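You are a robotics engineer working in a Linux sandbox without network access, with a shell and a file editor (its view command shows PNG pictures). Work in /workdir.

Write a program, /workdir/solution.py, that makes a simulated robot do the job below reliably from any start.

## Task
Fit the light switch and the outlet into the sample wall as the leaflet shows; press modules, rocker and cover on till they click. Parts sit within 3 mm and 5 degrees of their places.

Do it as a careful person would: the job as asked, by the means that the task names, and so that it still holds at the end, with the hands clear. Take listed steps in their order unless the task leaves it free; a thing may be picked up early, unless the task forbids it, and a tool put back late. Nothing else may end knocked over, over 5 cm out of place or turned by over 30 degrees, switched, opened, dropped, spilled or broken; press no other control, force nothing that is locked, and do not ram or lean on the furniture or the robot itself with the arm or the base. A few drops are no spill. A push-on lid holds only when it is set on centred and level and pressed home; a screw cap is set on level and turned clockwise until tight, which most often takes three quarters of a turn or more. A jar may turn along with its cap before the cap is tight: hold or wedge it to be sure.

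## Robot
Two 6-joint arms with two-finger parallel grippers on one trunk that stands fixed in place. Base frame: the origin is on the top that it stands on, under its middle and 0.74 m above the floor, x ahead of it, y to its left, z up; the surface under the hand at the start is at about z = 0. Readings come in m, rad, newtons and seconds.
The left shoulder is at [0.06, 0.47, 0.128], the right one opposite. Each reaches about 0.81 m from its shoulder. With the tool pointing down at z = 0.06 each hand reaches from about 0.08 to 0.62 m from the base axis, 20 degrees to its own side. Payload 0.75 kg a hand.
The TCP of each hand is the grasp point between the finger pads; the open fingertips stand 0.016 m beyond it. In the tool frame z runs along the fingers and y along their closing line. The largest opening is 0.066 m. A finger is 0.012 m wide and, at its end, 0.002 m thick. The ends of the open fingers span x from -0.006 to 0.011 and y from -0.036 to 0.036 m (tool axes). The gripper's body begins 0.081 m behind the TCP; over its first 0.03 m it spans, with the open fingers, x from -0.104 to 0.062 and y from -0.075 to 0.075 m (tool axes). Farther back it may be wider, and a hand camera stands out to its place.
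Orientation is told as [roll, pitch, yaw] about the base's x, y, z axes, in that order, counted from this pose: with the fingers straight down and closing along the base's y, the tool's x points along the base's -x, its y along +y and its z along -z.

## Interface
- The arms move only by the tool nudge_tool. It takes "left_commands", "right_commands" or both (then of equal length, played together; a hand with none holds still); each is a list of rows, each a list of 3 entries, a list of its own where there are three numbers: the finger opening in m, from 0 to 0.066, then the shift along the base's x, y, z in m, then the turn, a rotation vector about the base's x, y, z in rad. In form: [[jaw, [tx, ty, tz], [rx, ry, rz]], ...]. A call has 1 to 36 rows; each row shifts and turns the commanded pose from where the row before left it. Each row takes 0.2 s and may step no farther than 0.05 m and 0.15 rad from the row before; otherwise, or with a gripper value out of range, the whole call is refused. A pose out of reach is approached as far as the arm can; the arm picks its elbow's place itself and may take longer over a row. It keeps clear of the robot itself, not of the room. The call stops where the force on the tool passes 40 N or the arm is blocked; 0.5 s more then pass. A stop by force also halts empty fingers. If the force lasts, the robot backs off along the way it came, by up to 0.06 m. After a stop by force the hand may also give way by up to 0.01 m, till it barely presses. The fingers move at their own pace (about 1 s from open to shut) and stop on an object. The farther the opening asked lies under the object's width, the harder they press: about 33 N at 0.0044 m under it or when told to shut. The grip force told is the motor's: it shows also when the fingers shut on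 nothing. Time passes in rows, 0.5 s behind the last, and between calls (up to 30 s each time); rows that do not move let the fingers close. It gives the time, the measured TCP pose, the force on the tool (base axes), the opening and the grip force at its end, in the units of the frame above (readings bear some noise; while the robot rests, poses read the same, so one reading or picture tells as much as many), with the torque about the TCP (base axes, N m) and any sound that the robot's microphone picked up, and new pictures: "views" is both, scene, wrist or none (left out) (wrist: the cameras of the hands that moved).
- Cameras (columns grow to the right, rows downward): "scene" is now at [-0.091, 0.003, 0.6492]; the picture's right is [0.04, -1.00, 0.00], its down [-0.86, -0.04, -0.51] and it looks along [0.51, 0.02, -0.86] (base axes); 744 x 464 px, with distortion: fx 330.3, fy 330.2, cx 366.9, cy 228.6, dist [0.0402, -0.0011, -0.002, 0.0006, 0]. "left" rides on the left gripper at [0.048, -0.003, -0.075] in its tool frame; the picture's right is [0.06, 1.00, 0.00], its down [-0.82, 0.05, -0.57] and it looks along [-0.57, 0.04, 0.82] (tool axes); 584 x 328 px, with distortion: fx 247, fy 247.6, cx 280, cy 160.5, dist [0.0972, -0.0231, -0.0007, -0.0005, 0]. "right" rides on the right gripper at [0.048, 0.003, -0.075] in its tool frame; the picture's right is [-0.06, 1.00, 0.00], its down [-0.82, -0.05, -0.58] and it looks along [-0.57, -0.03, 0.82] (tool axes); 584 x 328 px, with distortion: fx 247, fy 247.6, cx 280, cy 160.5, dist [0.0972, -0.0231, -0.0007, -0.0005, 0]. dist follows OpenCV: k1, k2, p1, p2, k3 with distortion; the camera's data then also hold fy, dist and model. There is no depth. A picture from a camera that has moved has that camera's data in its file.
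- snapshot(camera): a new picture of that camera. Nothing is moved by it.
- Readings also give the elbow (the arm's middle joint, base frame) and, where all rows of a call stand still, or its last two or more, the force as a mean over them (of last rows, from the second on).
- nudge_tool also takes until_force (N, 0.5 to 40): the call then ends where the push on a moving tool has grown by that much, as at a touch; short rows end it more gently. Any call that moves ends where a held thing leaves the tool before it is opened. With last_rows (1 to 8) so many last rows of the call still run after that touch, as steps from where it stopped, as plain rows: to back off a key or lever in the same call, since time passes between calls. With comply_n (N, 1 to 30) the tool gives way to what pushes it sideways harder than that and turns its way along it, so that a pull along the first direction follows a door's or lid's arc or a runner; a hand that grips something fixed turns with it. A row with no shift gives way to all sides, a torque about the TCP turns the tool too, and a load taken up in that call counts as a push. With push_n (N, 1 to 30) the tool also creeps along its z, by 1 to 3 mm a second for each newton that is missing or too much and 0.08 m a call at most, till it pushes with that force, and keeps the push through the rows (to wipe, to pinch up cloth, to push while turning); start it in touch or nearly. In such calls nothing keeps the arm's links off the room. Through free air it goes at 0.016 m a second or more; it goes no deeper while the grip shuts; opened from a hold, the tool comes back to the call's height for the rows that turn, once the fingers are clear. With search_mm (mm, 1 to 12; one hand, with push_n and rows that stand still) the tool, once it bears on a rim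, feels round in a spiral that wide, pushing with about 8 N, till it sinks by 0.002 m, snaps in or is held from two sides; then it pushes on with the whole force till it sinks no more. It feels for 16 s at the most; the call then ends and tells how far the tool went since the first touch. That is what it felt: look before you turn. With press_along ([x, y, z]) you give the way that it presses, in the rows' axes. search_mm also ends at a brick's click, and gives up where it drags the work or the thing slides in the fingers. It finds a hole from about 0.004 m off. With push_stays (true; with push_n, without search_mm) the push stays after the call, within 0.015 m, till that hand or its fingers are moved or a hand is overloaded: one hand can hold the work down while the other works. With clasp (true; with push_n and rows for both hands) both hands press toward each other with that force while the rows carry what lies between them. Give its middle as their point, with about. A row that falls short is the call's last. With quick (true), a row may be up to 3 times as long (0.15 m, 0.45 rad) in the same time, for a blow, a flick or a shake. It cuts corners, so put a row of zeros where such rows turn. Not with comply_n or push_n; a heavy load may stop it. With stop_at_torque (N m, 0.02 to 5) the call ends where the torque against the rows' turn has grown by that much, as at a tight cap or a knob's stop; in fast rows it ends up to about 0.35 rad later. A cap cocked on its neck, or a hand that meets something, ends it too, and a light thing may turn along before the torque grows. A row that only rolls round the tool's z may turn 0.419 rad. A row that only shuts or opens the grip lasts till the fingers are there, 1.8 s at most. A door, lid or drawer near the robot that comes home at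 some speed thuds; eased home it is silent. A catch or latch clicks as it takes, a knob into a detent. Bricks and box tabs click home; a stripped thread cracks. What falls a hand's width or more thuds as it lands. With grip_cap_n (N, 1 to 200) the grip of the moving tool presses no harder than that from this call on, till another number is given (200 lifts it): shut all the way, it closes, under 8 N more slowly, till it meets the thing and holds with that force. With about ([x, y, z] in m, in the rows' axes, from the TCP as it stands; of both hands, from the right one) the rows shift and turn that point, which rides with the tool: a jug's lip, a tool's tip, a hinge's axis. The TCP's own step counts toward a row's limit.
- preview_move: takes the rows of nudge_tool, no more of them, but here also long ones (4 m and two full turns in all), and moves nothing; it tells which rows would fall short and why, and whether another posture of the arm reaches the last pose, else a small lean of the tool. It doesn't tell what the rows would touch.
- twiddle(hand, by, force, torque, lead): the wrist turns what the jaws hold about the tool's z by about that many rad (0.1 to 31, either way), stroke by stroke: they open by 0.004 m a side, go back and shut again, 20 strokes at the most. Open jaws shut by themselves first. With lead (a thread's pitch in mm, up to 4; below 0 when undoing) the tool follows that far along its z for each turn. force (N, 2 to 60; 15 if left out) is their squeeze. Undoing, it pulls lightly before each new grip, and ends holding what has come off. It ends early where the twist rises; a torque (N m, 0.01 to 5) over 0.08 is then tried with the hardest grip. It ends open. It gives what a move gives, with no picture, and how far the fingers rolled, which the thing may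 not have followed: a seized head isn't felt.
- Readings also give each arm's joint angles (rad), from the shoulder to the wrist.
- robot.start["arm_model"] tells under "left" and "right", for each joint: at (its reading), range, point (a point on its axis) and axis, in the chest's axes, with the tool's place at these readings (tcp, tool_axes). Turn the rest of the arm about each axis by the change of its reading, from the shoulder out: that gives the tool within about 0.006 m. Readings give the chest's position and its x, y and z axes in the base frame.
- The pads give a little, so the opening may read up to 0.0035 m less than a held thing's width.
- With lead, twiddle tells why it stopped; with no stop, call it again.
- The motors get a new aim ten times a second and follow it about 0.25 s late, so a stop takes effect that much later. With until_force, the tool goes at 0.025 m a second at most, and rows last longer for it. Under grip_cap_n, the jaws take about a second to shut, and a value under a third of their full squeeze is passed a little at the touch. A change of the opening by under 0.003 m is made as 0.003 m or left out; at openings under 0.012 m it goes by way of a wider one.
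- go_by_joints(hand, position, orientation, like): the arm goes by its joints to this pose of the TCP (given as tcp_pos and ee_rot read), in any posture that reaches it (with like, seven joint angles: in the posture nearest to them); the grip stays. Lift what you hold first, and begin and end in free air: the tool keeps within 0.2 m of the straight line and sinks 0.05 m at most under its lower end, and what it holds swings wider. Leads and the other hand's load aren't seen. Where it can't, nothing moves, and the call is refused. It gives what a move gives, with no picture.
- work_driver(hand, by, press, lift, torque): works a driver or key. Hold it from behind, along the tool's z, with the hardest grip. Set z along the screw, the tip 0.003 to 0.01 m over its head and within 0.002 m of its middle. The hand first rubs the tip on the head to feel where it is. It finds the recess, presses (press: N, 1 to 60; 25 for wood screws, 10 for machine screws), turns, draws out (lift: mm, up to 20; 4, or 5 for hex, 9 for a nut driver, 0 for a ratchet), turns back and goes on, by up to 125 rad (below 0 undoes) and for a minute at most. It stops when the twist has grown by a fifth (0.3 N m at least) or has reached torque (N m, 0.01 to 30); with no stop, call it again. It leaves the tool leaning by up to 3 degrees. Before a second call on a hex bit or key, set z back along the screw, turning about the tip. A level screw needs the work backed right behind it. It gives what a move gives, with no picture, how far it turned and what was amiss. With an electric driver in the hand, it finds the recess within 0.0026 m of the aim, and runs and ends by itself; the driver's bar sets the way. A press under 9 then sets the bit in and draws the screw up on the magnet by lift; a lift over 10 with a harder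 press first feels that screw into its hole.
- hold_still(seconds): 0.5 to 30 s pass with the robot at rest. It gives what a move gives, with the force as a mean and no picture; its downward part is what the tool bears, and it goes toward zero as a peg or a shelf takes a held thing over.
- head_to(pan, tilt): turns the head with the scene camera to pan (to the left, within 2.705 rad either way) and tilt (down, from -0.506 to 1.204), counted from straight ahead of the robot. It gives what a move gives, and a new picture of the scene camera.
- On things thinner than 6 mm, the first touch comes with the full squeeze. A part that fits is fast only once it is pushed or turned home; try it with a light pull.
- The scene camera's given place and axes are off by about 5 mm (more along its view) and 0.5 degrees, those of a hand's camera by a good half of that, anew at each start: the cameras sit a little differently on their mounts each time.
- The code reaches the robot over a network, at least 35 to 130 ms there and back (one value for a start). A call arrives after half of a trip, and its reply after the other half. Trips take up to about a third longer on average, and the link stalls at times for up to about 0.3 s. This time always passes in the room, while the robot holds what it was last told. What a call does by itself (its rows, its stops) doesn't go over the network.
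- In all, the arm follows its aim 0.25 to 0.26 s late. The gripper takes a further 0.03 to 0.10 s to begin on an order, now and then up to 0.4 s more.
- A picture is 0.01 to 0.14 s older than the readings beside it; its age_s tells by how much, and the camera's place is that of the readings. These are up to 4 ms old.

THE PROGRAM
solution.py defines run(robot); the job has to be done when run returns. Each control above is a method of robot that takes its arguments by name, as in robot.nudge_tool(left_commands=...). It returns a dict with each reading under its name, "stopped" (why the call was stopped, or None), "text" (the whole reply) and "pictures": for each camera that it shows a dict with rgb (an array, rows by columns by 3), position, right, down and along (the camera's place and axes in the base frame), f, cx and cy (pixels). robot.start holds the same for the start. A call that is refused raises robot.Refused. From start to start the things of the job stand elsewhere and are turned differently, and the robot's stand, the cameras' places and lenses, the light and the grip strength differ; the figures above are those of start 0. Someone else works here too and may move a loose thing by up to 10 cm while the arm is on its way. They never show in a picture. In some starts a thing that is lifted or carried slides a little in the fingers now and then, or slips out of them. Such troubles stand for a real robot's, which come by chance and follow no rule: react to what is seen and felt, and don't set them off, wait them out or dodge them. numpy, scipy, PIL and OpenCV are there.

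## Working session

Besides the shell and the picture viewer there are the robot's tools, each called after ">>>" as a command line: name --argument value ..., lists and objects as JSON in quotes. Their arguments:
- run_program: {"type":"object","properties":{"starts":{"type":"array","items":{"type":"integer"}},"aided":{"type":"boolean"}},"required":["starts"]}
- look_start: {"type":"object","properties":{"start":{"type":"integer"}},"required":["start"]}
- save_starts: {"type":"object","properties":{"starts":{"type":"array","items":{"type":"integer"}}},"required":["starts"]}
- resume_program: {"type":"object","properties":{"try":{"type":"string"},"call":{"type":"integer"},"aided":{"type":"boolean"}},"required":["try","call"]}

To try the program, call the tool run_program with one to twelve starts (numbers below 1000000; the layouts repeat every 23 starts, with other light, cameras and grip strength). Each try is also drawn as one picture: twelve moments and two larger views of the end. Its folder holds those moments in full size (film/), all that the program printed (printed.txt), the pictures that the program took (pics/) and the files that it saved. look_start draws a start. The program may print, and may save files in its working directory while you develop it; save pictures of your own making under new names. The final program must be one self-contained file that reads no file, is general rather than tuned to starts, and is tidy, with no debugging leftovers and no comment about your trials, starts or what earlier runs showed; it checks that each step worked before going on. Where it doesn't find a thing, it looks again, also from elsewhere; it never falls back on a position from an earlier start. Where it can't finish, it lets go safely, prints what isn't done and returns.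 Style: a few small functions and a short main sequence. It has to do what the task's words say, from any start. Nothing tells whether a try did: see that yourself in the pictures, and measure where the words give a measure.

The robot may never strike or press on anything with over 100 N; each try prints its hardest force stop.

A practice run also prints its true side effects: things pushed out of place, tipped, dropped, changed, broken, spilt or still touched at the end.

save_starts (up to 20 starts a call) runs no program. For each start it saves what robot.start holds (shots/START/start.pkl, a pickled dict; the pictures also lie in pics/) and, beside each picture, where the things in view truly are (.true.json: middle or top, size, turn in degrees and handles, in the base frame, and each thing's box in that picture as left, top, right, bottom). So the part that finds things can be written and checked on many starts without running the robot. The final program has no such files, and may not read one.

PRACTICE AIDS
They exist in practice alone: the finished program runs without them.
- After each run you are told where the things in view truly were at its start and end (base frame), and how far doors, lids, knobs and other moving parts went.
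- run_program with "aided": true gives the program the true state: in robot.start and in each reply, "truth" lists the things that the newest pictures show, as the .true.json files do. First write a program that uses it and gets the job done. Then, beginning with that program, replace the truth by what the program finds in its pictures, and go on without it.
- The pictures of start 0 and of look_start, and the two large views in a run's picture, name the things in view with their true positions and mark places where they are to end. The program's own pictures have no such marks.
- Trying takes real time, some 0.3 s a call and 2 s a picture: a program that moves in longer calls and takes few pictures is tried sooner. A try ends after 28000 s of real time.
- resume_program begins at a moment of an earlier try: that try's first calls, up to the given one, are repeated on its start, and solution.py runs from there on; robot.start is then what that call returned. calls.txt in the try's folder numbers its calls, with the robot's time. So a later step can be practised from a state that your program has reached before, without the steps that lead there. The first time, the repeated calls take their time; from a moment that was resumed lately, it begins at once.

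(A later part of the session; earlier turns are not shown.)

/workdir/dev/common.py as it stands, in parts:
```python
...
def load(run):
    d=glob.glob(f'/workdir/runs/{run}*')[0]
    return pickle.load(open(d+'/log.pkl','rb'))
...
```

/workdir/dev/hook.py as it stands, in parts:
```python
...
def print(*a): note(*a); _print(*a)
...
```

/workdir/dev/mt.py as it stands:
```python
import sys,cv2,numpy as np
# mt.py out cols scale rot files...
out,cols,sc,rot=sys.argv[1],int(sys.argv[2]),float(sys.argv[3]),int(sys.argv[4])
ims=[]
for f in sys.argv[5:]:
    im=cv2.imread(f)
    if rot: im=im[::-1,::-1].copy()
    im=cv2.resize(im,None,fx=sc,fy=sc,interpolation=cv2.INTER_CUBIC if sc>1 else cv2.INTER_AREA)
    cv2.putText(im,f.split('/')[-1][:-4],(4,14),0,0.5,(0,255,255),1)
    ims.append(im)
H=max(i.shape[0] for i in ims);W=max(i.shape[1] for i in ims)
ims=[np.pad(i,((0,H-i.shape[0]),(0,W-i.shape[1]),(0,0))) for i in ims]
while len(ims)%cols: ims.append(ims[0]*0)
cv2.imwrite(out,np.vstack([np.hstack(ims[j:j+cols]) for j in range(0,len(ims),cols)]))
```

```bash
cd /workdir && ls runs/032_start21 runs/026_start21 runs/026_start13; ls shots/21 shots/21/pics; python3 -c "
import json,glob
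for s in (13,21,36):
    for f in glob.glob(f'shots/{s}/pics/*scene*.true.json'):
        d=json.load(open(f))
        d=d if isinstance(d,list) else d.get('things',d)
        for t in d:
            if 'leaf' in t['name']: print(s,t)
"
```

```text
runs/026_start13:
calls.txt
film
film.png
log.pkl
notes.txt
pics
printed.txt
solution.py

runs/026_start21:
calls.txt
film
film.png
log.pkl
notes.txt
pics
printed.txt
solution.py

runs/032_start21:
calls.txt
film
film.png
log.pkl
notes.txt
pics
printed.txt
solution.py
shots/21:
pics
start.pkl

shots/21/pics:
000_left.json
000_left.png
000_left.true.json
000_right.json
000_right.png
000_right.true.json
000_scene.json
000_scene.png
000_scene.true.json
13 {'name': 'switch and outlet leaflet', 'centre': [0.538, -0.121, 0.133], 'size': [0.42, 0.193, 0.265], 'yaw': -96.0, 'tilt': 0, 'foot_top_z': [0.0, 0.265], 'box': [311, 24, 504, 165]}
21 {'name': 'switch and outlet leaflet', 'centre': [0.508, -0.125, 0.133], 'size': [0.42, 0.193, 0.265], 'yaw': -96.0, 'tilt': 0, 'foot_top_z': [0.0, 0.265], 'box': [341, 48, 560, 206]}
36 {'name': 'switch and outlet leaflet', 'centre': [0.538, -0.121, 0.133], 'size': [0.42, 0.193, 0.265], 'yaw': -96.0, 'tilt': 0, 'foot_top_z': [0.0, 0.265], 'box': [343, -14, 578, 134]}
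```

View /workdir/runs/032_start21/film.png

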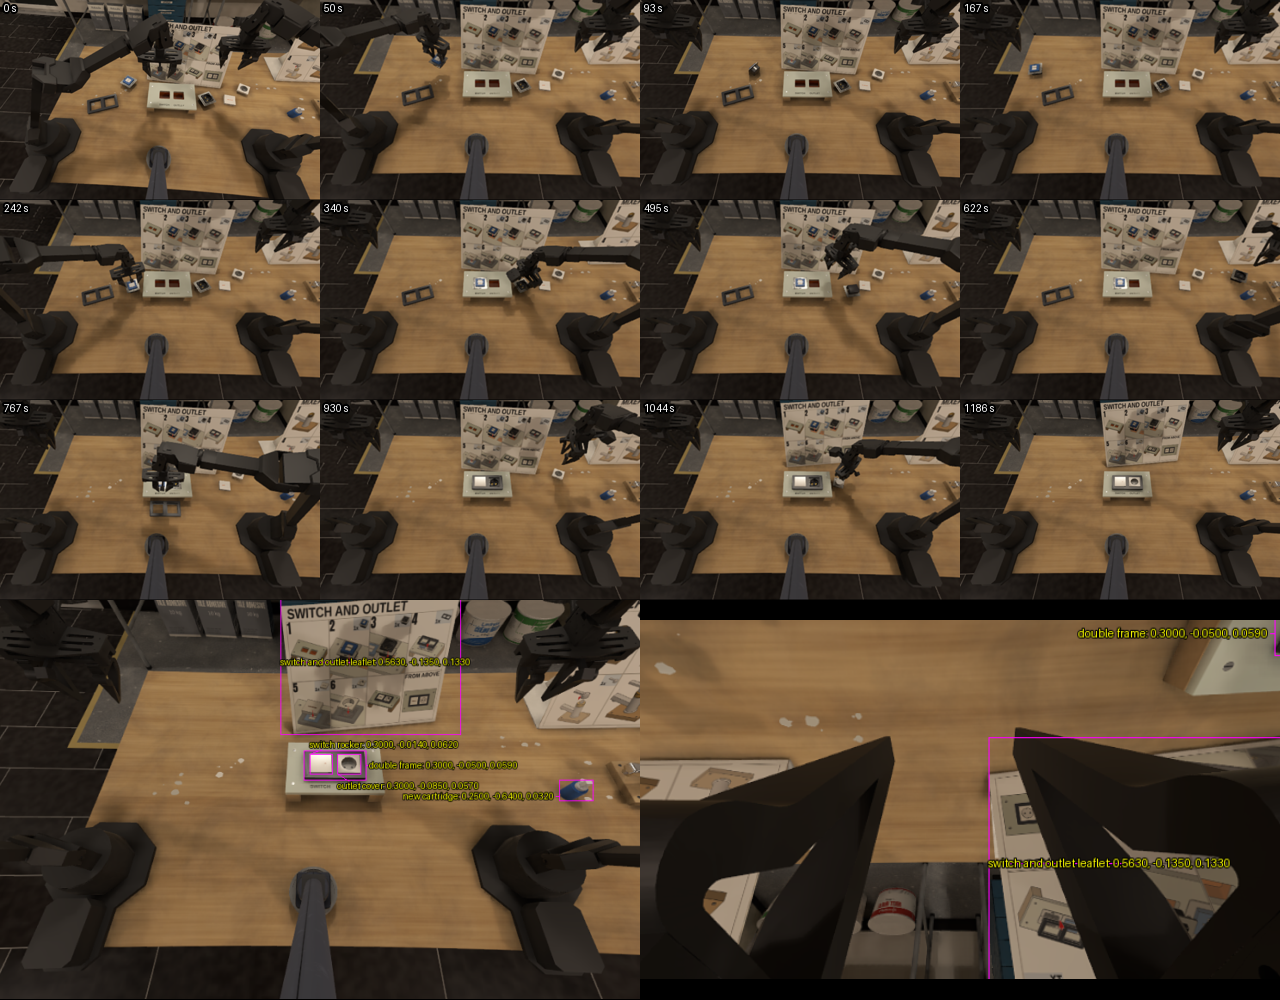

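```bash
cd /workdir && for s in 21 10; do echo == $s; grep -v "settle\|lower\|  wall \|spot \|  held\|width\|way out\|  off \|press \|wiggle\|calibrate\|  see \|hunt \[\]" runs/032_start$s/notes.txt | cut -c1-150; done; ls runs/032_start21/film runs/032_start21/pics | head -40
```

```text
== 21
[5] fetch switch module left [0.47 0.57] 18.7
[5]    TRUTH switch module ([0.394, 0.191, 0.018], -29.0, 0)
[9]   !! left None stopped in row 17 (left hand): the held thing left the tool; the commanded pose is now the measured one 54.4
[9] Trouble: stopped in row 17 (left hand): the held thing left the tool; the commanded pose is now the measured one
[9] DROPPED switch module [363.98 137.13  96.1 ]
[9]    TRUTH switch module ([0.4, 0.236, 0.03], 54.0, 69)
[12]   stranger 0.8 [430. 255.   0.]
[13]   hunt [(1.87, 'switch module', array([380.42, 219.3 ,  23.87]), 69)]
[17]   tip 57 35 [399.8  469.9   55.95] -90 0.07493817943060387
[17]    TRUTH switch module ([0.405, 0.451, 0.018], 102.0, 0)
[20] fetch switch module left [0.4  0.57] 152.4
[23]    TRUTH switch module ([0.409, 0.45, 0.018], 102.0, 0)
[24] DROP switch module 9
[24]    TRUTH switch module ([0.3, 0.131, 0.018], -159.0, 0)
[27] fetch switch module left [0.45 0.57] 213.5
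[31]   !! left None stopped in row 17 (left hand): the held thing left the tool; the commanded pose is now the measured one 257.9
[32] Trouble: stopped in row 17 (left hand): the held thing left the tool; the commanded pose is now the measured one
[32] DROPPED switch module [294.24  21.69  89.97]
[32]    TRUTH switch module ([0.308, 0.033, 0.07], 142.0, 0)
[33]   hunt [(1.94, 'switch module', array([300.79,  36.52,  52.1 ]), 1)]
[33] fetch switch module left [0.53 0.57] 267.6
[39]   !! left snap None 319.0
[39]    TRUTH switch module ([0.3, -0.014, 0.044], 91.0, 0)
[39] FITTED switch module False [1, 0]
[39] RESULT switch module True ([0.3, -0.014, 0.044], 91.0, 0) 323.5
[39] fetch outlet module right [0.39 0.5 ] 228.8
[39]    TRUTH outlet module ([0.305, -0.235, 0.018], -155.0, 0)
[43]   !! right None stopped in row 3 (right hand): the held thing left the tool; the commanded pose is now the measured one 345.0
[43] Trouble: stopped in row 3 (right hand): the held thing left the tool; the commanded pose is now the measured one
[43] DROPPED outlet module [ 294.2  -231.8    85.21]
[43]    TRUTH outlet module ([0.335, -0.219, 0.018], -163.0, 0)
[46] fetch outlet module right [0.42 0.5 ] 363.0
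[50] DROP outlet module 14
[50]    TRUTH outlet module ([0.283, -0.286, 0.018], 98.0, 180)
[53] fetch outlet module right [0.35 0.5 ] 413.7
[54] Trouble: the outlet module is not where it was seen
[57]   stranger 0.88 [ 292.5 -267.5    0. ]
[58]   hunt [(1.74, "module's back", array([ 270.23, -281.29,    0.36]), 1)]
[59]   hunt [(1.74, "module's back", array([ 270.23, -281.29,    0.36]), 1)]
[60]   hunt [(1.74, "module's back", array([ 270.23, -281.29,    0.36]), 1)]
[61]   hunt [(1.83, "module's back", array([ 274.09, -283.49,   -0.21]), 1)]
[65]   tip 35 -78 [ 354.25 -640.1    52.69] -90 0.012000000000000004
[65]    TRUTH outlet module ([0.356, -0.661, 0.03], -120.0, 52)
[65]    TRUTH outlet module ([0.366, -0.645, 0.018], -119.0, 1)
[68]   stranger 0.83 [ 365. -640.    0.]
[69]   hunt [(1.55, "module's back", array([ 355.77, -601.93,  -16.73]), 15)]
[70]   hunt [(1.87, 'outlet module', array([ 347.31, -632.5 ,    1.95]), 3)]
[70] fetch outlet module right [0.39 0.5 ] 607.7
[77]   !! right None stopped in row 1 (right hand): the held thing left the tool; the commanded pose is now the measured one 660.0
[77] Trouble: stopped in row 1 (right hand): the held thing left the tool; the commanded pose is now the measured one
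[77] DROPPED outlet module [292.33 -81.96  47.86]
[77]    TRUTH outlet module ([0.299, -0.086, 0.06], -90.0, 8)
[78]   hunt [(1.85, 'outlet module', array([293.6 , -81.92,  43.17]), 9)]
[78] fetch outlet module right [0.48 0.5 ] 667.5
[84]   !! right snap None 708.8
[84]    TRUTH outlet module ([0.3, -0.085, 0.044], -91.0, 0)
[84] FITTED outlet module False [1, 1]
[84] RESULT outlet module True ([0.3, -0.085, 0.044], -91.0, 0) 583.9
[84] fetch frame left [0.3  0.59] 583.9
[84]    TRUTH frame ([0.255, 0.307, 0.005], 110.0, 0)
[88]    TRUTH frame ([0.147, -0.004, 0.005], 90.0, 0)
[92] DROP frame 20
[92]    TRUTH frame ([0.181, -0.04, 0.008], 90.0, 3)
[95] fetch frame right [0.48 0.52] 778.0
[101]    TRUTH frame ([0.3, -0.05, 0.059], 90.0, 0)
[102]   check frame 0.97 [ 0.04  0.18  0.31  0.06 -0.31 -0.2 ] [0.06 0.05 0.1  0.21 0.13 0.07]
[102] FITTED frame False [1, 1]
[102] RESULT frame True ([0.3, -0.05, 0.059], 90.0, 0) 790.0
[102] fetch rocker right [0.32 0.54] 837.9
[103]    TRUTH rocker ([0.316, -0.36, 0.005], 81.0, 0)
[106] DROP rocker -2
[106]    TRUTH rocker ([0.306, -0.164, 0.057], 91.0, 0)
[107]   hunt [(2.0, 'rocker', array([ 298.14, -160.34,   51.56]), 1)]
[107] fetch rocker right [0.43 0.54] 860.3
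[113]    TRUTH rocker ([0.3, -0.014, 0.064], 90.0, 0)
[114]   check rocker 1.0 [-0.24  0.02  2.12  0.34 -0.07  0.09] [0.25 0.07 0.27 0.72 0.76 0.21]
[115]   !! right snap None 919.6
[115] FITTED rocker False [1, 2]
[115] RESULT rocker True ([0.3, -0.014, 0.064], 90.0, 0) 790.0
[115] fetch cover right [0.37 0.49] 922.1
[115]    TRUTH cover ([0.385, -0.443, 0.01], -27.0, 0)
[119] DROP cover 17
[122]   stranger 0.93 [ 325. -215.    0.]
[123]   hunt [(1.62, "cover's back", array([ 322.46, -220.63,   -0.85]), 1)]
[124]   hunt [(1.62, "cover's back", array([ 322.46, -220.63,   -0.85]), 1)]
[125]   hunt [(1.62, "cover's back", array([ 322.46, -220.63,   -0.85]), 1)]
[126]   hunt [(1.62, "cover's back", array([ 322.46, -220.63,   -0.85]), 1)]
[127]    TRUTH cover ([0.335, -0.225, 0.01], -106.0, 180)
[127]    TRUTH cover ([0.336, -0.236, 0.01], -106.0, 180)
[127]   dragged 0.02 [ 0.87 10.81  0.11 -1.11 -1.38 -1.01] [4.7, 7.1, 7.5]
[131]   tip 36 -78 [ 328.77 -446.57   52.69] 90 0.012000000000000004
[131]    TRUTH cover ([0.376, -0.488, 0.01], -17.0, 0)
[134] fetch cover right [0.36 0.49] 1103.2
[140]    TRUTH cover ([0.3, -0.085, 0.058], 90.0, 0)
[141]   check cover 1.0 [-0.13  0.05  0.63  0.13  0.03 -0.29] [0.11 0.08 0.24 0.62 0.47 0.23]
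[142]   !! right snap None 1179.0
[142] FITTED cover False [1, 3]
[142] RESULT cover True ([0.3, -0.085, 0.058], 90.0, 0) 1118.0
[142] real 1151 cpu 259
== 10
[5] fetch switch module left [0.45 0.57] 19.1
[5]    TRUTH switch module ([0.362, 0.189, 0.018], -26.0, 0)
[9] DROP switch module -4
[9]    TRUTH switch module ([0.346, 0.155, 0.021], -104.0, 5)
[9]    TRUTH switch module ([0.347, 0.155, 0.018], -104.0, 0)
[12] fetch switch module left [0.46 0.57] 77.5
[18]   !! left snap None 133.0
[18]    TRUTH switch module ([0.3, -0.015, 0.044], -89.0, 0)
[18] FITTED switch module False [1, 0]
[18] RESULT switch module True ([0.3, -0.015, 0.044], -89.0, 0) 137.5
[18] fetch outlet module right [0.36 0.5 ] 91.6
[18]    TRUTH outlet module ([0.358, -0.374, 0.018], -149.0, 0)
[22] DROP outlet module -3
[22]    TRUTH outlet module ([0.313, -0.161, 0.07], -107.0, 0)
[25] fetch outlet module left [0.34 0.63] 189.2
[26] Trouble: the outlet module is not where it was seen
[27]   hunt [(1.59, "module's back", array([ 300.34, -154.83,   57.45]), 4)]
[28]   hunt [(1.59, "module's back", array([ 300.34, -154.83,   57.45]), 4)]
[31]    TRUTH outlet module ([0.308, -0.161, 0.073], -107.0, 8)
[31]    TRUTH outlet module ([0.305, -0.164, 0.073], -106.0, 9)
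[31]    TRUTH outlet module ([0.306, -0.17, 0.074], -107.0, 10)
[32]   tip 30 -78 [ 328.97 -493.53   52.69] -90 0.012000000000000004
[32]    TRUTH outlet module ([0.305, -0.586, 0.018], 165.0, 0)
[35]   stranger 0.93 [ 310. -580.    0.]
[36]   hunt [(1.91, 'outlet module', array([ 281.24, -583.07,    0.56]), 4)]
[36] fetch outlet module right [0.33 0.5 ] 316.3
[42]   !! right snap None 356.6
[42]    TRUTH outlet module ([0.3, -0.085, 0.044], -91.0, 0)
[42] FITTED outlet module False [1, 1]
[42] RESULT outlet module True ([0.3, -0.085, 0.044], -91.0, 0) 308.9
[42] fetch frame left [0.33 0.59] 308.9
[42]    TRUTH frame ([0.173, 0.213, 0.005], -11.0, 0)
[46]    TRUTH frame ([0.149, -0.011, 0.005], 91.0, 0)
[50] DROP frame -1
[50]    TRUTH frame ([0.191, -0.031, 0.03], 90.0, 40)
[50]    TRUTH frame ([0.179, -0.031, 0.005], 92.0, 0)
[53] fetch frame right [0.49 0.52] 432.3
[59]    TRUTH frame ([0.3, -0.05, 0.059], 90.0, 0)
[60]   check frame 0.95 [ 0.01  0.07  0.19 -0.02 -0.17 -0.16] [0.06 0.05 0.09 0.21 0.12 0.07]
[60] FITTED frame False [1, 1]
[60] RESULT frame True ([0.3, -0.05, 0.059], 90.0, 0) 444.3
[60] fetch rocker right [0.36 0.55] 482.8
[61]    TRUTH rocker ([0.301, -0.272, 0.005], -11.0, 0)
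[64] DROP rocker -1
[64]    TRUTH rocker ([0.295, -0.166, 0.057], -117.0, 0)
[65]   hunt [(2.0, 'rocker', array([ 285.53, -159.35,   52.33]), 1)]
[65] fetch rocker right [0.43 0.55] 520.6
[71]    TRUTH rocker ([0.3, -0.015, 0.064], -90.0, 0)
[72]   check rocker 1.0 [-0.12 -0.3   2.22  0.32 -0.08  0.17] [0.26 0.07 0.24 0.67 0.76 0.2 ]
[73]   !! right snap None 591.0
[73] FITTED rocker False [1, 2]
[73] RESULT rocker True ([0.3, -0.015, 0.064], -90.0, 0) 444.3
[73] fetch cover right [0.31 0.49] 593.5
[74]    TRUTH cover ([0.206, -0.28, 0.01], -21.0, 0)
[77] DROP cover 3
[77]    TRUTH cover ([0.24, -0.298, 0.013], -170.0, 173)
[77]    TRUTH cover ([0.242, -0.298, 0.01], -170.0, 180)
[80]   stranger 0.84 [ 242.5 -282.5    0. ]
[81]   hunt [(1.73, "cover's back", array([ 228.92, -297.87,   -1.59]), 2)]
[82]   hunt [(1.73, "cover's back", array([ 228.92, -297.87,   -1.59]), 2)]
[83]   hunt [(1.73, "cover's back", array([ 228.92, -297.87,   -1.59]), 2)]
[84]   hunt [(1.73, "cover's back", array([ 228.92, -297.87,   -1.59]), 2)]
[85]   hunt [(1.73, "cover's back", array([ 228.92, -297.87,   -1.59]), 2)]
[89]   tip 38 -78 [ 330.   -470.     52.69] -90 0.012000000000000004
[89]    TRUTH cover ([0.325, -0.452, 0.01], -80.0, 0)
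[92] fetch cover right [0.32 0.49] 769.6
[98]    TRUTH cover ([0.3, -0.086, 0.058], -90.0, 0)
[99]   check cover 1.0 [ 0.3  -0.66  0.69  0.07 -0.36 -0.06] [0.07 0.11 0.22 0.46 0.56 0.22]
[100]   !! right snap None 842.5
[100] FITTED cover False [1, 3]
[100] RESULT cover True ([0.3, -0.086, 0.058], -90.0, 0) 783.5
[100] real 811 cpu 161
runs/032_start21/film:
00_0s.png
01_50s.png
02_93s.png
03_167s.png
04_242s.png
05_340s.png
06_495s.png
07_622s.png
08_767s.png
09_930s.png
10_1044s.png
11_1186s.png

runs/032_start21/pics:
000_left.json
000_left.png
000_right.json
000_right.png
000_scene.json
000_scene.png
004_scene.json
004_scene.png
005_left.json
005_left.png
008_right.json
008_right.png
012_left.json
012_left.png
017_left.json
017_left.png
024_left.json
024_left.png
030_left.json
030_left.png
041_left.json
041_left.png
045_right.json
045_right.png
048_scene.json
```

```bash
cd /workdir && python3 - <<'EOF'
import json,glob
for s in range(0,40):
    names={}
    for f in glob.glob(f'shots/{s}/pics/*.true.json'):
        d=json.load(open(f))
        d=d if isinstance(d,list) else d.get('things',d)
        for t in d: names[t['name']]=t
    print(s,[(n[-12:],t['centre'][:2],t['yaw'],t['size']) for n,t in names.items() if not any(k in n for k in ('module','frame','rocker','cover'))])
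EOF
tail -5 runs/026_start21/printed.txt; head -3 runs/026_start21/calls.txt | cut -c1-300
```

```text
0 [('tlet leaflet', [0.566, 0.011], -86.0, [0.42, 0.193, 0.265]), ('ew cartridge', [0.25, -0.54], -90.0, [0.035, 0.035, 0.064])]
1 [('tlet leaflet', [0.565, -0.036], -91.0, [0.42, 0.193, 0.265])]
2 [('tlet leaflet', [0.526, 0.167], -96.0, [0.42, 0.193, 0.265]), ('ew cartridge', [0.25, -0.54], -90.0, [0.035, 0.035, 0.064])]
3 [('tlet leaflet', [0.56, 0.031], -94.0, [0.42, 0.193, 0.265])]
4 [('tlet leaflet', [0.544, -0.102], -97.0, [0.42, 0.193, 0.265]), ('ew cartridge', [0.25, -0.64], -90.0, [0.035, 0.035, 0.064])]
5 [('tlet leaflet', [0.532, 0.136], -101.0, [0.42, 0.193, 0.265]), ('ew cartridge', [0.25, -0.49], -90.0, [0.035, 0.035, 0.064])]
6 [('tlet leaflet', [0.575, 0.004], -92.0, [0.42, 0.193, 0.265])]
7 [('tlet leaflet', [0.529, -0.058], -92.0, [0.42, 0.193, 0.265])]
8 [('tlet leaflet', [0.553, -0.02], -82.0, [0.42, 0.193, 0.265])]
9 [('tlet leaflet', [0.47, -0.07], -87.0, [0.42, 0.193, 0.265])]
10 [('tlet leaflet', [0.58, -0.146], -90.0, [0.42, 0.193, 0.265]), ('ew cartridge', [0.25, -0.64], -90.0, [0.035, 0.035, 0.064])]
11 [('tlet leaflet', [0.471, -0.033], -91.0, [0.42, 0.193, 0.265])]
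12 [('tlet leaflet', [0.519, 0.121], -92.0, [0.42, 0.193, 0.265]), ('ew cartridge', [0.2, -0.59], -90.0, [0.035, 0.035, 0.064])]
13 [('tlet leaflet', [0.538, -0.121], -96.0, [0.42, 0.193, 0.265]), ('ew cartridge', [0.25, -0.64], -90.0, [0.035, 0.035, 0.064])]
14 [('tlet leaflet', [0.567, 0.004], -90.0, [0.42, 0.193, 0.265])]
15 [('tlet leaflet', [0.557, 0.126], -94.0, [0.42, 0.193, 0.265])]
16 [('tlet leaflet', [0.555, 0.054], -90.0, [0.42, 0.193, 0.265]), ('ew cartridge', [0.25, -0.54], -90.0, [0.035, 0.035, 0.064])]
17 [('tlet leaflet', [0.581, 0.018], -91.0, [0.42, 0.193, 0.265])]
18 [('tlet leaflet', [0.513, 0.051], -94.0, [0.42, 0.193, 0.265])]
19 [('tlet leaflet', [0.547, 0.082], -92.0, [0.42, 0.193, 0.265]), ('ew cartridge', [0.25, -0.64], -90.0, [0.035, 0.035, 0.064])]
20 [('tlet leaflet', [0.55, -0.037], -85.0, [0.42, 0.193, 0.265])]
21 [('tlet leaflet', [0.508, -0.125], -96.0, [0.42, 0.193, 0.265]), ('ew cartridge', [0.25, -0.64], -90.0, [0.035, 0.035, 0.064])]
22 [('tlet leaflet', [0.557, -0.096], -87.0, [0.42, 0.193, 0.265]), ('ew cartridge', [0.25, -0.64], -90.0, [0.035, 0.035, 0.064])]
23 [('tlet leaflet', [0.566, 0.011], -86.0, [0.42, 0.193, 0.265]), ('ew cartridge', [0.25, -0.54], -90.0, [0.035, 0.035, 0.064])]
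24 [('tlet leaflet', [0.565, -0.035], -91.0, [0.42, 0.193, 0.265])]
25 [('tlet leaflet', [0.526, 0.167], -96.0, [0.42, 0.193, 0.265]), ('ew cartridge', [0.25, -0.54], -90.0, [0.035, 0.035, 0.064])]
26 [('tlet leaflet', [0.56, 0.031], -94.0, [0.42, 0.193, 0.265])]
27 [('ew cartridge', [0.25, -0.64], -90.0, [0.035, 0.035, 0.064]), ('tlet leaflet', [0.544, -0.102], -97.0, [0.42, 0.193, 0.265])]
28 [('tlet leaflet', [0.532, 0.136], -101.0, [0.42, 0.193, 0.265]), ('ew cartridge', [0.25, -0.49], -90.0, [0.035, 0.035, 0.064])]
29 [('tlet leaflet', [0.575, 0.004], -92.0, [0.42, 0.193, 0.265])]
30 [('tlet leaflet', [0.529, -0.058], -92.0, [0.42, 0.193, 0.265]), ('ew cartridge', [0.2, -0.59], -90.0, [0.035, 0.035, 0.064])]
31 [('tlet leaflet', [0.553, -0.02], -82.0, [0.42, 0.193, 0.265]), ('ew cartridge', [0.25, -0.54], -90.0, [0.035, 0.035, 0.064])]
32 [('tlet leaflet', [0.47, -0.07], -87.0, [0.42, 0.193, 0.265])]
33 [('tlet leaflet', [0.58, -0.146], -90.0, [0.42, 0.193, 0.265])]
34 [('tlet leaflet', [0.471, -0.033], -91.0, [0.42, 0.193, 0.265]), ('ew cartridge', [0.15, -0.64], -90.0, [0.035, 0.035, 0.064])]
35 [('tlet leaflet', [0.519, 0.12], -92.0, [0.42, 0.193, 0.265])]
36 [('tlet leaflet', [0.538, -0.121], -96.0, [0.42, 0.193, 0.265]), ('ew cartridge', [0.25, -0.64], -90.0, [0.035, 0.035, 0.064])]
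37 [('tlet leaflet', [0.567, 0.004], -90.0, [0.42, 0.193, 0.265])]
38 [('tlet leaflet', [0.557, 0.126], -94.0, [0.42, 0.193, 0.265])]
39 [('tlet leaflet', [0.555, 0.054], -90.0, [0.42, 0.193, 0.265]), ('ew cartridge', [0.25, -0.54], -90.0, [0.035, 0.035, 0.064])]
Trouble: the cover is not in sight
Trouble: the cover is not in sight
Trouble: the cover is not in sight
Trouble: the cover is not in sight
Not fitted or not clicked home: cover
1 3.8 s nudge_tool
2 5.7 s nudge_tool
3 6.8 s head_to
```

```bash
cd /workdir && python3 dev/mt.py dev/a.png 3 0.7 0 runs/026_start21/film/00* runs/026_start21/film/03* runs/026_start21/film/11* runs/026_start13/film/00* runs/026_start13/film/03* runs/026_start13/film/11* runs/032_start13/film/03* runs/032_start13/film/05* runs/032_start13/film/11*
```

```text
(no output)
```

View /workdir/dev/a.png

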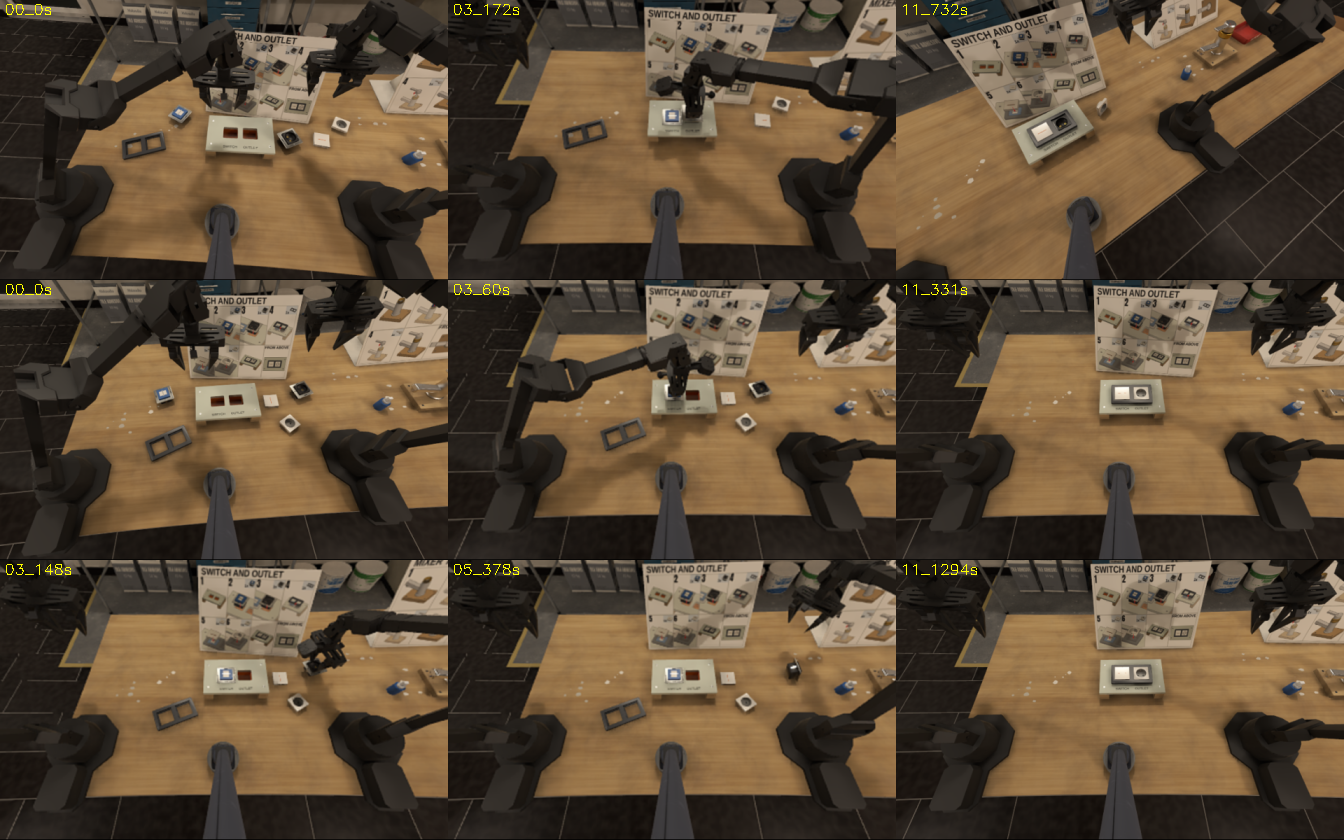

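```bash
cd /workdir && cat dev/pics.py | head -30; COLS=3 SC=0.75 RAW=1 python3 dev/pics.py 032_start13 41:53; grep -n "" runs/032_start13/calls.txt | sed -n 135,165p | cut -c1-200
```

```text
# pics.py run n a:b -> raw pictures with the best logged fit
from common import *
L,V=load(sys.argv[1]); sel=[]
for a in sys.argv[2:]:
    sel+=list(range(int(a.split(':')[0]),int(a.split(':')[-1])+1))
ims=[]; sc=float(os.environ.get('SC',0.9))
for n in sel:
    es=[e for e in L if e['n']==n and e['thing']!='wall']
    if n not in V: continue
    e=max(es or [e for e in L if e['n']==n],key=lambda e:e['found'].sum()/max(e['seen'].sum(),60)); v=view_of(e,V)
    im=draw(v,V[n],[] if os.environ.get('RAW') else [(e['edges'],e['pose'],e['seen'],e['found'])],sc,False); im=(255*(im/255)**.75).astype(np.uint8)
    cv2.putText(im,f"{n} {e['thing'][:14]} {e['found'].sum()/max(e['seen'].sum(),30):.2f} z{e['pose'][2,3]*1e3:.0f} t{tilt_of(e['pose'])/DEG:.0f}",(4,16),0,.5,(0,255,255),1); ims.append(im)
cv2.imwrite('dev/a.png',grid(ims,int(os.environ.get('COLS',3))))
135:135 348.6 s head_to
136:136 354.9 s nudge_tool
137:137 364.1 s nudge_tool
138:138 378.4 s nudge_tool
139:139 382.5 s nudge_tool
140:140 390.9 s nudge_tool
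141:141 402.4 s nudge_tool
142:142 412.2 s nudge_tool
143:143 425.6 s nudge_tool
144:144 426.8 s nudge_tool
145:145 427.8 s nudge_tool
146:146 429.5 s nudge_tool
147:147 432.3 s nudge_tool
148:148 436.2 s nudge_tool
149:149 437.3 s nudge_tool
150:150 438.3 s nudge_tool
151:151 439.5 s nudge_tool
152:152 442.4 s nudge_tool
153:153 446.0 s nudge_tool
154:154 449.4 s nudge_tool
155:155 450.4 s nudge_tool
156:156 451.3 s nudge_tool
157:157 454.5 s nudge_tool
158:158 458.3 s nudge_tool
159:159 469.3 s nudge_tool
160:160 473.7 s nudge_tool
161:161 484.4 s nudge_tool
162:162 485.5 s head_to
163:163 491.6 s nudge_tool
164:164 501.2 s nudge_tool
165:165 515.3 s nudge_tool
```

View /workdir/dev/a.png

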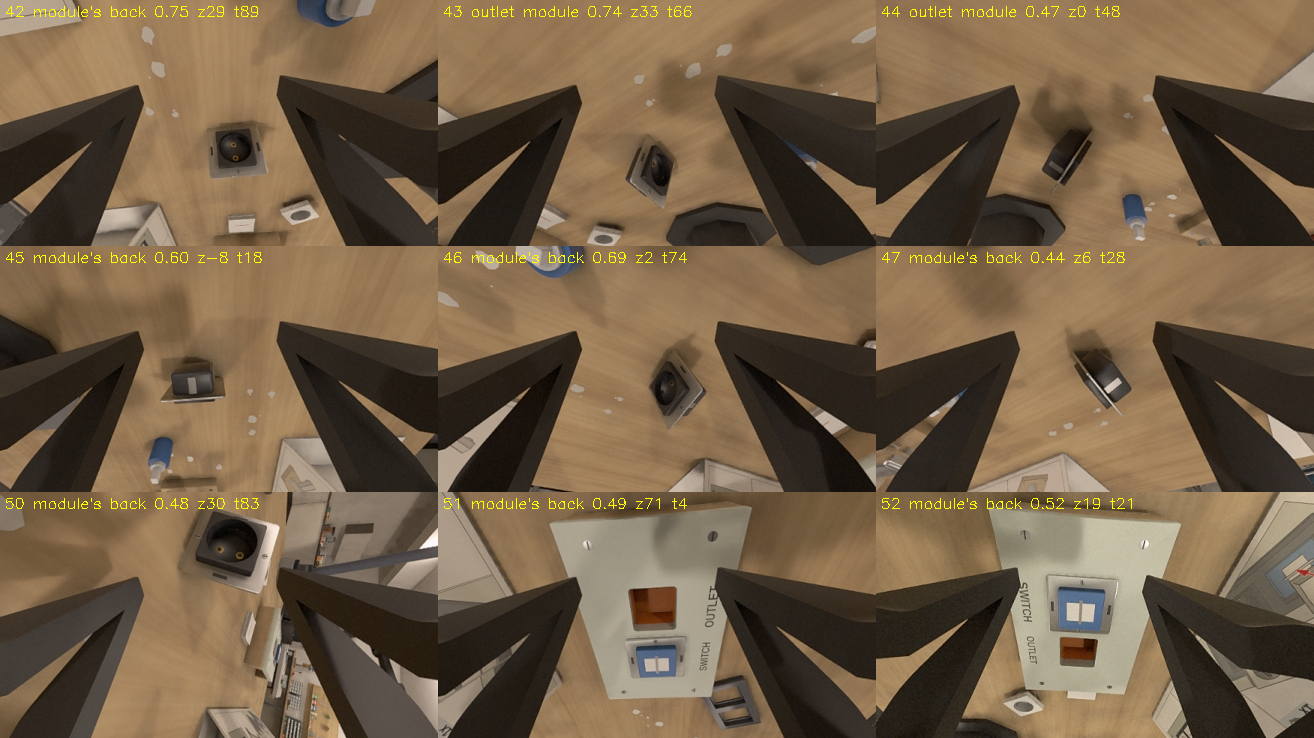

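```bash
cd /workdir/dev && cat common.py | head -60; cat t21.py
```

```text
import sys,pickle,glob,types,os,json
import numpy as np, cv2
_src=''.join(open(f).read() for f in sorted(glob.glob('/workdir/src/[a-z]_*.py')))
exec(compile(_src,'sol','exec'))
np.set_printoptions(linewidth=200,suppress=True,precision=2)
U=np.repeat([1/MM,1/DEG],3)
NAMES={t.name:t for t in (WALL,*PARTS)}
def load(run):
    d=glob.glob(f'/workdir/runs/{run}*')[0]
    return pickle.load(open(d+'/log.pkl','rb'))
def view_of(e,V):
    v=View(V[e['n']],e['cam'].copy()); v.blind=np.unpackbits(e['blind'])[:v.blind.size].reshape(v.blind.shape); return v
def draw(v,pic,fits,sc=2,blind=True):
    im=cv2.resize(pic['rgb'].astype(np.uint8)[...,::-1],None,fx=sc,fy=sc,interpolation=cv2.INTER_CUBIC)
    if blind:
        c,_=cv2.findContours(cv2.resize(v.blind,None,fx=sc,fy=sc,interpolation=cv2.INTER_NEAREST),cv2.RETR_LIST,cv2.CHAIN_APPROX_SIMPLE); cv2.drawContours(im,c,-1,(255,128,0),1)
    for edges,T,seen,found in fits:
        uv=(v.pixels(T,edges[:,:3])+.5)*sc-.5
        for i,u in enumerate(uv):
            if i<len(seen) and seen[i]: cv2.circle(im,tuple(np.round(u*4).astype(int)),4,(0,255,0) if found[i] else (0,0,255),-1,cv2.LINE_AA,2)
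    return im
def grid(ims,cols):
    H=max(i.shape[0] for i in ims);W=max(i.shape[1] for i in ims)
    ims=[np.pad(i,((0,H-i.shape[0]),(0,W-i.shape[1]),(0,0))) for i in ims]
    while len(ims)%cols: ims.append(ims[0]*0)
    return np.vstack([np.hstack(ims[j:j+cols]) for j in range(0,len(ims),cols)])
def rectify(v,T,z,half=45,res=0.1):
    g=np.arange(-half,half,res)*MM; X,Y=np.meshgrid(g,-g)
    return v.colours(v.pixels(T,np.stack([X,Y,X*0+z*MM],-1))).clip(0,255).astype(np.uint8)[...,::-1]
def bundle(model,d,views,Ts,blocks=(),rounds=3):
    from scipy.optimize import least_squares
    keys=list(d)
    for it in range(rounds):
        E=model(d); fits=[fit_edges(v,E,T,(10,10,10,5,5,5),blocks) for v,T in zip(views,Ts)]; Ts=[f.pose for f in fits]; M=[]
        for v,f in zip(views,fits):
            q,n,ok=match_edges(v,f.pose,E[f.seen],4 if it==0 else 2.5); M.append((np.flatnonzero(f.seen)[ok],q[ok],n[ok]))
        mv=lambda T,x:T@pose(x[:3]*1e-3,turn=x[3:6]*1e-2)
        def res(x):
            E=model(dict(zip(keys,x)))
            return np.concatenate([((v.pixels(mv(T,x[len(keys)+6*k:]),E[i,:3])-q)*n).sum(1) for k,(v,T,(i,q,n)) in enumerate(zip(views,Ts,M))]+[(x[:len(keys)]-list(d.values()))*0.05])
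        s=least_squares(res,np.r_[list(d.values()),np.zeros(6*len(views))],loss='cauchy',f_scale=0.3); d=dict(zip(keys,s.x))
        Ts=[mv(T,s.x[len(keys)+6*k:]) for k,T in enumerate(Ts)]
    print({k:round(float(v),2) for k,v in d.items()},np.median(abs(s.fun)),[round(f.share,2) for f in fits])
    return d,Ts,fits
def rect_n(half,z,contrast,shows=0,at=(0,0),corner=3.,n=12):
    (w,h),(x,y),c=half,at,corner
    return np.vstack([line((x+x0,y+y0,z),(x+x1,y+y1,z),contrast,shows,np.hypot(x1-x0,y1-y0)/(n+.01)) for x0,y0,x1,y1 in [(c-w,-h,w-c,-h),(w,c-h,w,h-c),(w-c,h,c-w,h),(-w,h-c,-w,c-h)]])
# region hunts on saved samples
from common import *
import time
from multiprocessing import Pool
def one(a):
    r,s,k=a; p,cam,blind=s['views'][k][:3]; part=NAMES[s['part']]; t=s['truth']
    v=View(p,cam); v.blind=blind; c=np.array(t['centre']); t0=time.time()
    b=types.SimpleNamespace(loose={},wall=s['wall'])
    reg=(s['wall']@up(0.013),(0.13,0.085,0.024)) if c[2]>0.04 else (pose((c[0]+.008,c[1]-.008,0.018)),(0.037,0.037,0.024))
    F=[(merit(f,face),face,f) for face in part.faces for f in sightings(b,v,face,*reg)]
    if not F: return 'miss',f"{r} {k} {part.name} {t['tilt']}"
    m,face,f=max(F,key=lambda x:x[0]); tilt=tilt_of(f.pose)/DEG; tilt=tilt if face is part else 180-tilt
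    err=norm((f.pose@up(part.top*MM/2))[:3,3]-c)*1e3
    return ('ok' if err<22 and abs(tilt-t['tilt'])<10 else 'FALSE')+('+' if m>1.75 else ''),f"{r} {k} {part.name} {t['tilt']} m{m:.2f} t{tilt:.0f} e{err:.0f} {time.time()-t0:.1f}s"
jobs=[]
for r in sys.argv[1:]:
  for d in sorted(glob.glob(f'/workdir/runs/{r}*/samples.pkl')):
    for i,s in enumerate(pickle.load(open(d,'rb'))):
        if s['truth']: jobs+=[((d[14:25],i),s,k) for k in range(len(s['views']))]
cv2.setNumThreads(1)
R=Pool(2).map(one,jobs)
for st,txt in R:
    if st!='ok+': print(st,txt)
print({k:sum(r[0]==k for r in R) for k in {r[0] for r in R}})
```

```bash
cd /workdir/dev && sed -i 's/tag,n,part,t,place=a;/tag,n,part,t,place=a; part=NAMES[part];/; s/jobs.append((tag,n,part,t,place))/jobs.append((tag,n,part.name,t,place))/' t22.py && time OMP_NUM_THREADS=1 python3 t22.py 032
```

```text
ok+ 032_start10 36 outlet module 0 off[-7.  23.4] m1.91 t5 e[-22.62   3.09   0.34] 8.0s
ok 032_start10 81 cover 180 off[-9.48 23.98] m1.72 t178 e[-12.86   0.36  -1.65] 7.5s
miss 032_start10 82 cover 180 off[-9.48 23.98]
ok 032_start10 83 cover 180 off[-9.48 23.98] m1.54 t179 e[-10.75   9.73  -1.22] 7.6s
ok 032_start10 84 cover 180 off[-9.48 23.98] m1.64 t180 e[-7.68  5.6   0.08] 7.4s
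miss 032_start10 85 cover 180 off[-9.48 23.98]
miss 032_start13 30 outlet module 180 off[ 3.78 17.5 ]
ok 032_start13 31 outlet module 180 off[ 3.78 17.5 ] m1.59 t179 e[ 3.99 -1.47  2.16] 7.4s
miss 032_start13 32 outlet module 180 off[ 3.78 17.5 ]
ok 032_start13 33 outlet module 180 off[ 3.78 17.5 ] m1.70 t179 e[1.82 0.43 1.59] 8.5s
miss 032_start13 34 outlet module 180 off[ 3.78 17.5 ]
FALSE 032_start13 42 outlet module 69 off[ 28.2  -22.97] m1.35 t56 e[ 3.46 -2.05  0.14] 8.1s
ok 032_start13 43 outlet module 69 off[ 28.2  -22.97] m1.24 t73 e[ 6.98 -3.57  5.36] 7.9s
miss 032_start13 44 outlet module 69 off[ 28.2  -22.97]
miss 032_start13 45 outlet module 69 off[ 28.2  -22.97]
miss 032_start13 46 outlet module 69 off[ 28.2  -22.97]
miss 032_start13 47 outlet module 69 off[ 28.2  -22.97]
ok+ 032_start13 54 outlet module 69 off[ 33.05 -30.25] m1.84 t69 e[ 2.74 -0.65  2.41] 8.7s
miss 032_start13 55 outlet module 69 off[ 33.05 -30.25]
miss 032_start13 56 outlet module 69 off[ 33.05 -30.25]
miss 032_start13 57 outlet module 69 off[ 33.05 -30.25]
miss 032_start13 58 outlet module 69 off[ 33.05 -30.25]
miss 032_start13 59 outlet module 69 off[ 33.05 -30.25]
ok+ 032_start13 66 outlet module 0 off[ -2.32 -17.02] m1.84 t1 e[2.44 0.47 2.86] 8.4s
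ok+ 032_start13 102 rocker 180 off[4.17 6.1 ] m1.75 t180 e[ 1.84 -1.95  1.53] 8.0s
ok+ 032_start13 110 rocker 0 off[-2.75 -2.32] m2.00 t2 e[2.4  2.62 1.  ] 8.0s
miss 032_start13 126 cover 180 off[-2.9   5.17]
ok 032_start13 127 cover 180 off[-2.9   5.17] m1.63 t179 e[ 2.36 -2.45 -0.25] 6.5s
miss 032_start13 128 cover 180 off[-2.9   5.17]
miss 032_start13 129 cover 180 off[-2.9   5.17]
miss 032_start13 130 cover 180 off[-2.9   5.17]
ok 032_start13 131 cover 180 off[-2.9   5.17] m1.54 t180 e[ 3.79 -2.13 -1.08] 7.1s
miss 032_start16 47 switch module 69 off[ 12.73 -12.65]
miss 032_start16 48 switch module 69 off[ 12.73 -12.65]
ok+ 032_start16 49 switch module 69 off[ 12.73 -12.65] m1.85 t69 e[13.79 -8.55  4.22] 6.0s
ok+ 032_start16 57 switch module 0 off[ 21.3  -11.85] m1.87 t2 e[20.57 -0.58 -0.47] 7.1s
ok 032_start16 81 outlet module 180 off[-4.17 14.75] m1.67 t178 e[  7.84 -11.13  -1.5 ] 6.9s
miss 032_start16 82 outlet module 180 off[-4.17 14.75]
ok 032_start16 83 outlet module 180 off[-4.17 14.75] m1.67 t179 e[13.08 -1.06  0.69] 7.0s
ok+ 032_start16 84 outlet module 180 off[-4.17 14.75] m1.79 t179 e[16.46 -4.65 -0.14] 6.0s
ok+ 032_start16 93 outlet module 0 off[ 5.83 -6.87] m1.78 t3 e[  1.4  -11.93  -4.63] 5.9s
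ok+ 032_start16 111 frame 23 off[47.7  10.65] m1.84 t22 e[17.01 -1.81 -0.69] 2.7s
miss 032_start16 134 rocker 180 off[4.72 2.55]
FALSE 032_start16 135 rocker 180 off[4.72 2.55] m1.47 t168 e[ 27.51 -18.85  19.92] 6.2s
miss 032_start16 136 rocker 180 off[4.72 2.55]
ok 032_start16 137 rocker 180 off[4.72 2.55] m1.64 t180 e[11.27 -2.02 -0.72] 5.9s
miss 032_start16 138 rocker 180 off[4.72 2.55]
ok+ 032_start16 146 rocker 180 off[  2.68 -16.52] m1.79 t179 e[20.14 -1.36 -0.5 ] 5.8s
ok+ 032_start16 154 rocker 0 off[  5.18 -17.73] m1.93 t2 e[21.41 -1.11 -0.78] 5.8s
ok+ 032_start21 13 switch module 69 off[14.4  11.35] m1.87 t69 e[-9.7  -1.94  1.48] 6.4s
ok 032_start21 58 outlet module 180 off[-1.98 26.52] m1.74 t179 e[-12.53   4.42   0.42] 6.2s
miss 032_start21 59 outlet module 180 off[-1.98 26.52]
ok 032_start21 60 outlet module 180 off[-1.98 26.52] m1.70 t179 e[-10.29   6.93   0.15] 6.8s
ok+ 032_start21 61 outlet module 180 off[-1.98 26.52] m1.83 t179 e[-9.03  2.16 -0.33] 6.5s
FALSE 032_start21 69 outlet module 1 off[-14.65  24.2 ] m1.54 t165 e[-11.74  38.57 -17.37] 6.8s
ok+ 032_start21 70 outlet module 1 off[-14.65  24.2 ] m1.87 t2 e[-17.12  12.91   2.74] 6.9s
{'FALSE': 3, 'ok+': 15, 'ok': 13, 'miss': 25}
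real	3m23.596s
user	5m55.551s
sys	0m33.931s
```

```bash
cd /workdir && grep -n "" runs/032_start10/notes.txt | sed -n '/DROP outlet/,/tip 30/p' | grep -v "settle\|spot" | cut -c1-170; COLS=3 SC=0.75 python3 dev/pics.py 032_start10 23:32
```

```text
75:[22] DROP outlet module -3
76:[22]    TRUTH outlet module ([0.313, -0.161, 0.07], -107.0, 0)
77:[23]   wall 0.79 634 [-0.19  0.49  0.07  0.05  0.04 -0.04] [0.12 0.06 0.13 0.12 0.07 0.05]
78:[23]   hunt []
79:[24]   wall 0.81 634 [-0.43  0.8  -0.21  0.29  0.39 -0.13] [0.11 0.06 0.13 0.12 0.08 0.05]
80:[24]   hunt []
85:[25] fetch outlet module left [0.34 0.63] 189.2
86:[26]   see outlet module [(0.2, 0.02), (0.23, 0.35)] [-7.75 24.87 -3.41  0.53  0.52 90.48]
87:[26] Trouble: the outlet module is not where it was seen
88:[27]   wall 0.8 636 [-0.02 -0.26  0.05 -0.08 -0.1   0.05] [0.13 0.06 0.12 0.12 0.07 0.05]
89:[27]   hunt [(1.59, "module's back", array([ 300.34, -154.83,   57.45]), 4)]
90:[28]   wall 0.82 633 [-0.01 -0.39  0.27 -0.16 -0.07 -0.  ] [0.12 0.06 0.13 0.12 0.08 0.05]
91:[28]   hunt [(1.59, "module's back", array([ 300.34, -154.83,   57.45]), 4)]
92:[29]   see module's back [(0.78, 0.95), (0.61, 0.37)] [-2.43 -4.53  3.11 -3.86 -0.78  1.02]
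93:[30]   see module's back [(0.58, 0.76)] [-2.3   0.42 -2.96 -2.53  3.15 -0.39]
95:[31]    TRUTH outlet module ([0.308, -0.161, 0.073], -107.0, 8)
96:[31]   see module's back [(0.57, 0.23)] [-1.17 -4.3  -0.21  0.87  5.   -0.28]
97:[31]    TRUTH outlet module ([0.305, -0.164, 0.073], -106.0, 9)
99:[31]    TRUTH outlet module ([0.306, -0.17, 0.074], -107.0, 10)
100:[31]   width 0.0472 0.046 [-0.45  2.71 -5.75  1.63  1.15  0.  ]
101:[31]   way out [-0. -0. -0.]
102:[32]   held 0.6 [-0.02  0.49 -1.6  -0.18  4.99  0.41] [ 13.62   0.49 -23.65]
103:[32]   tip 30 -78 [ 328.97 -493.53   52.69] -90 0.012000000000000004
```

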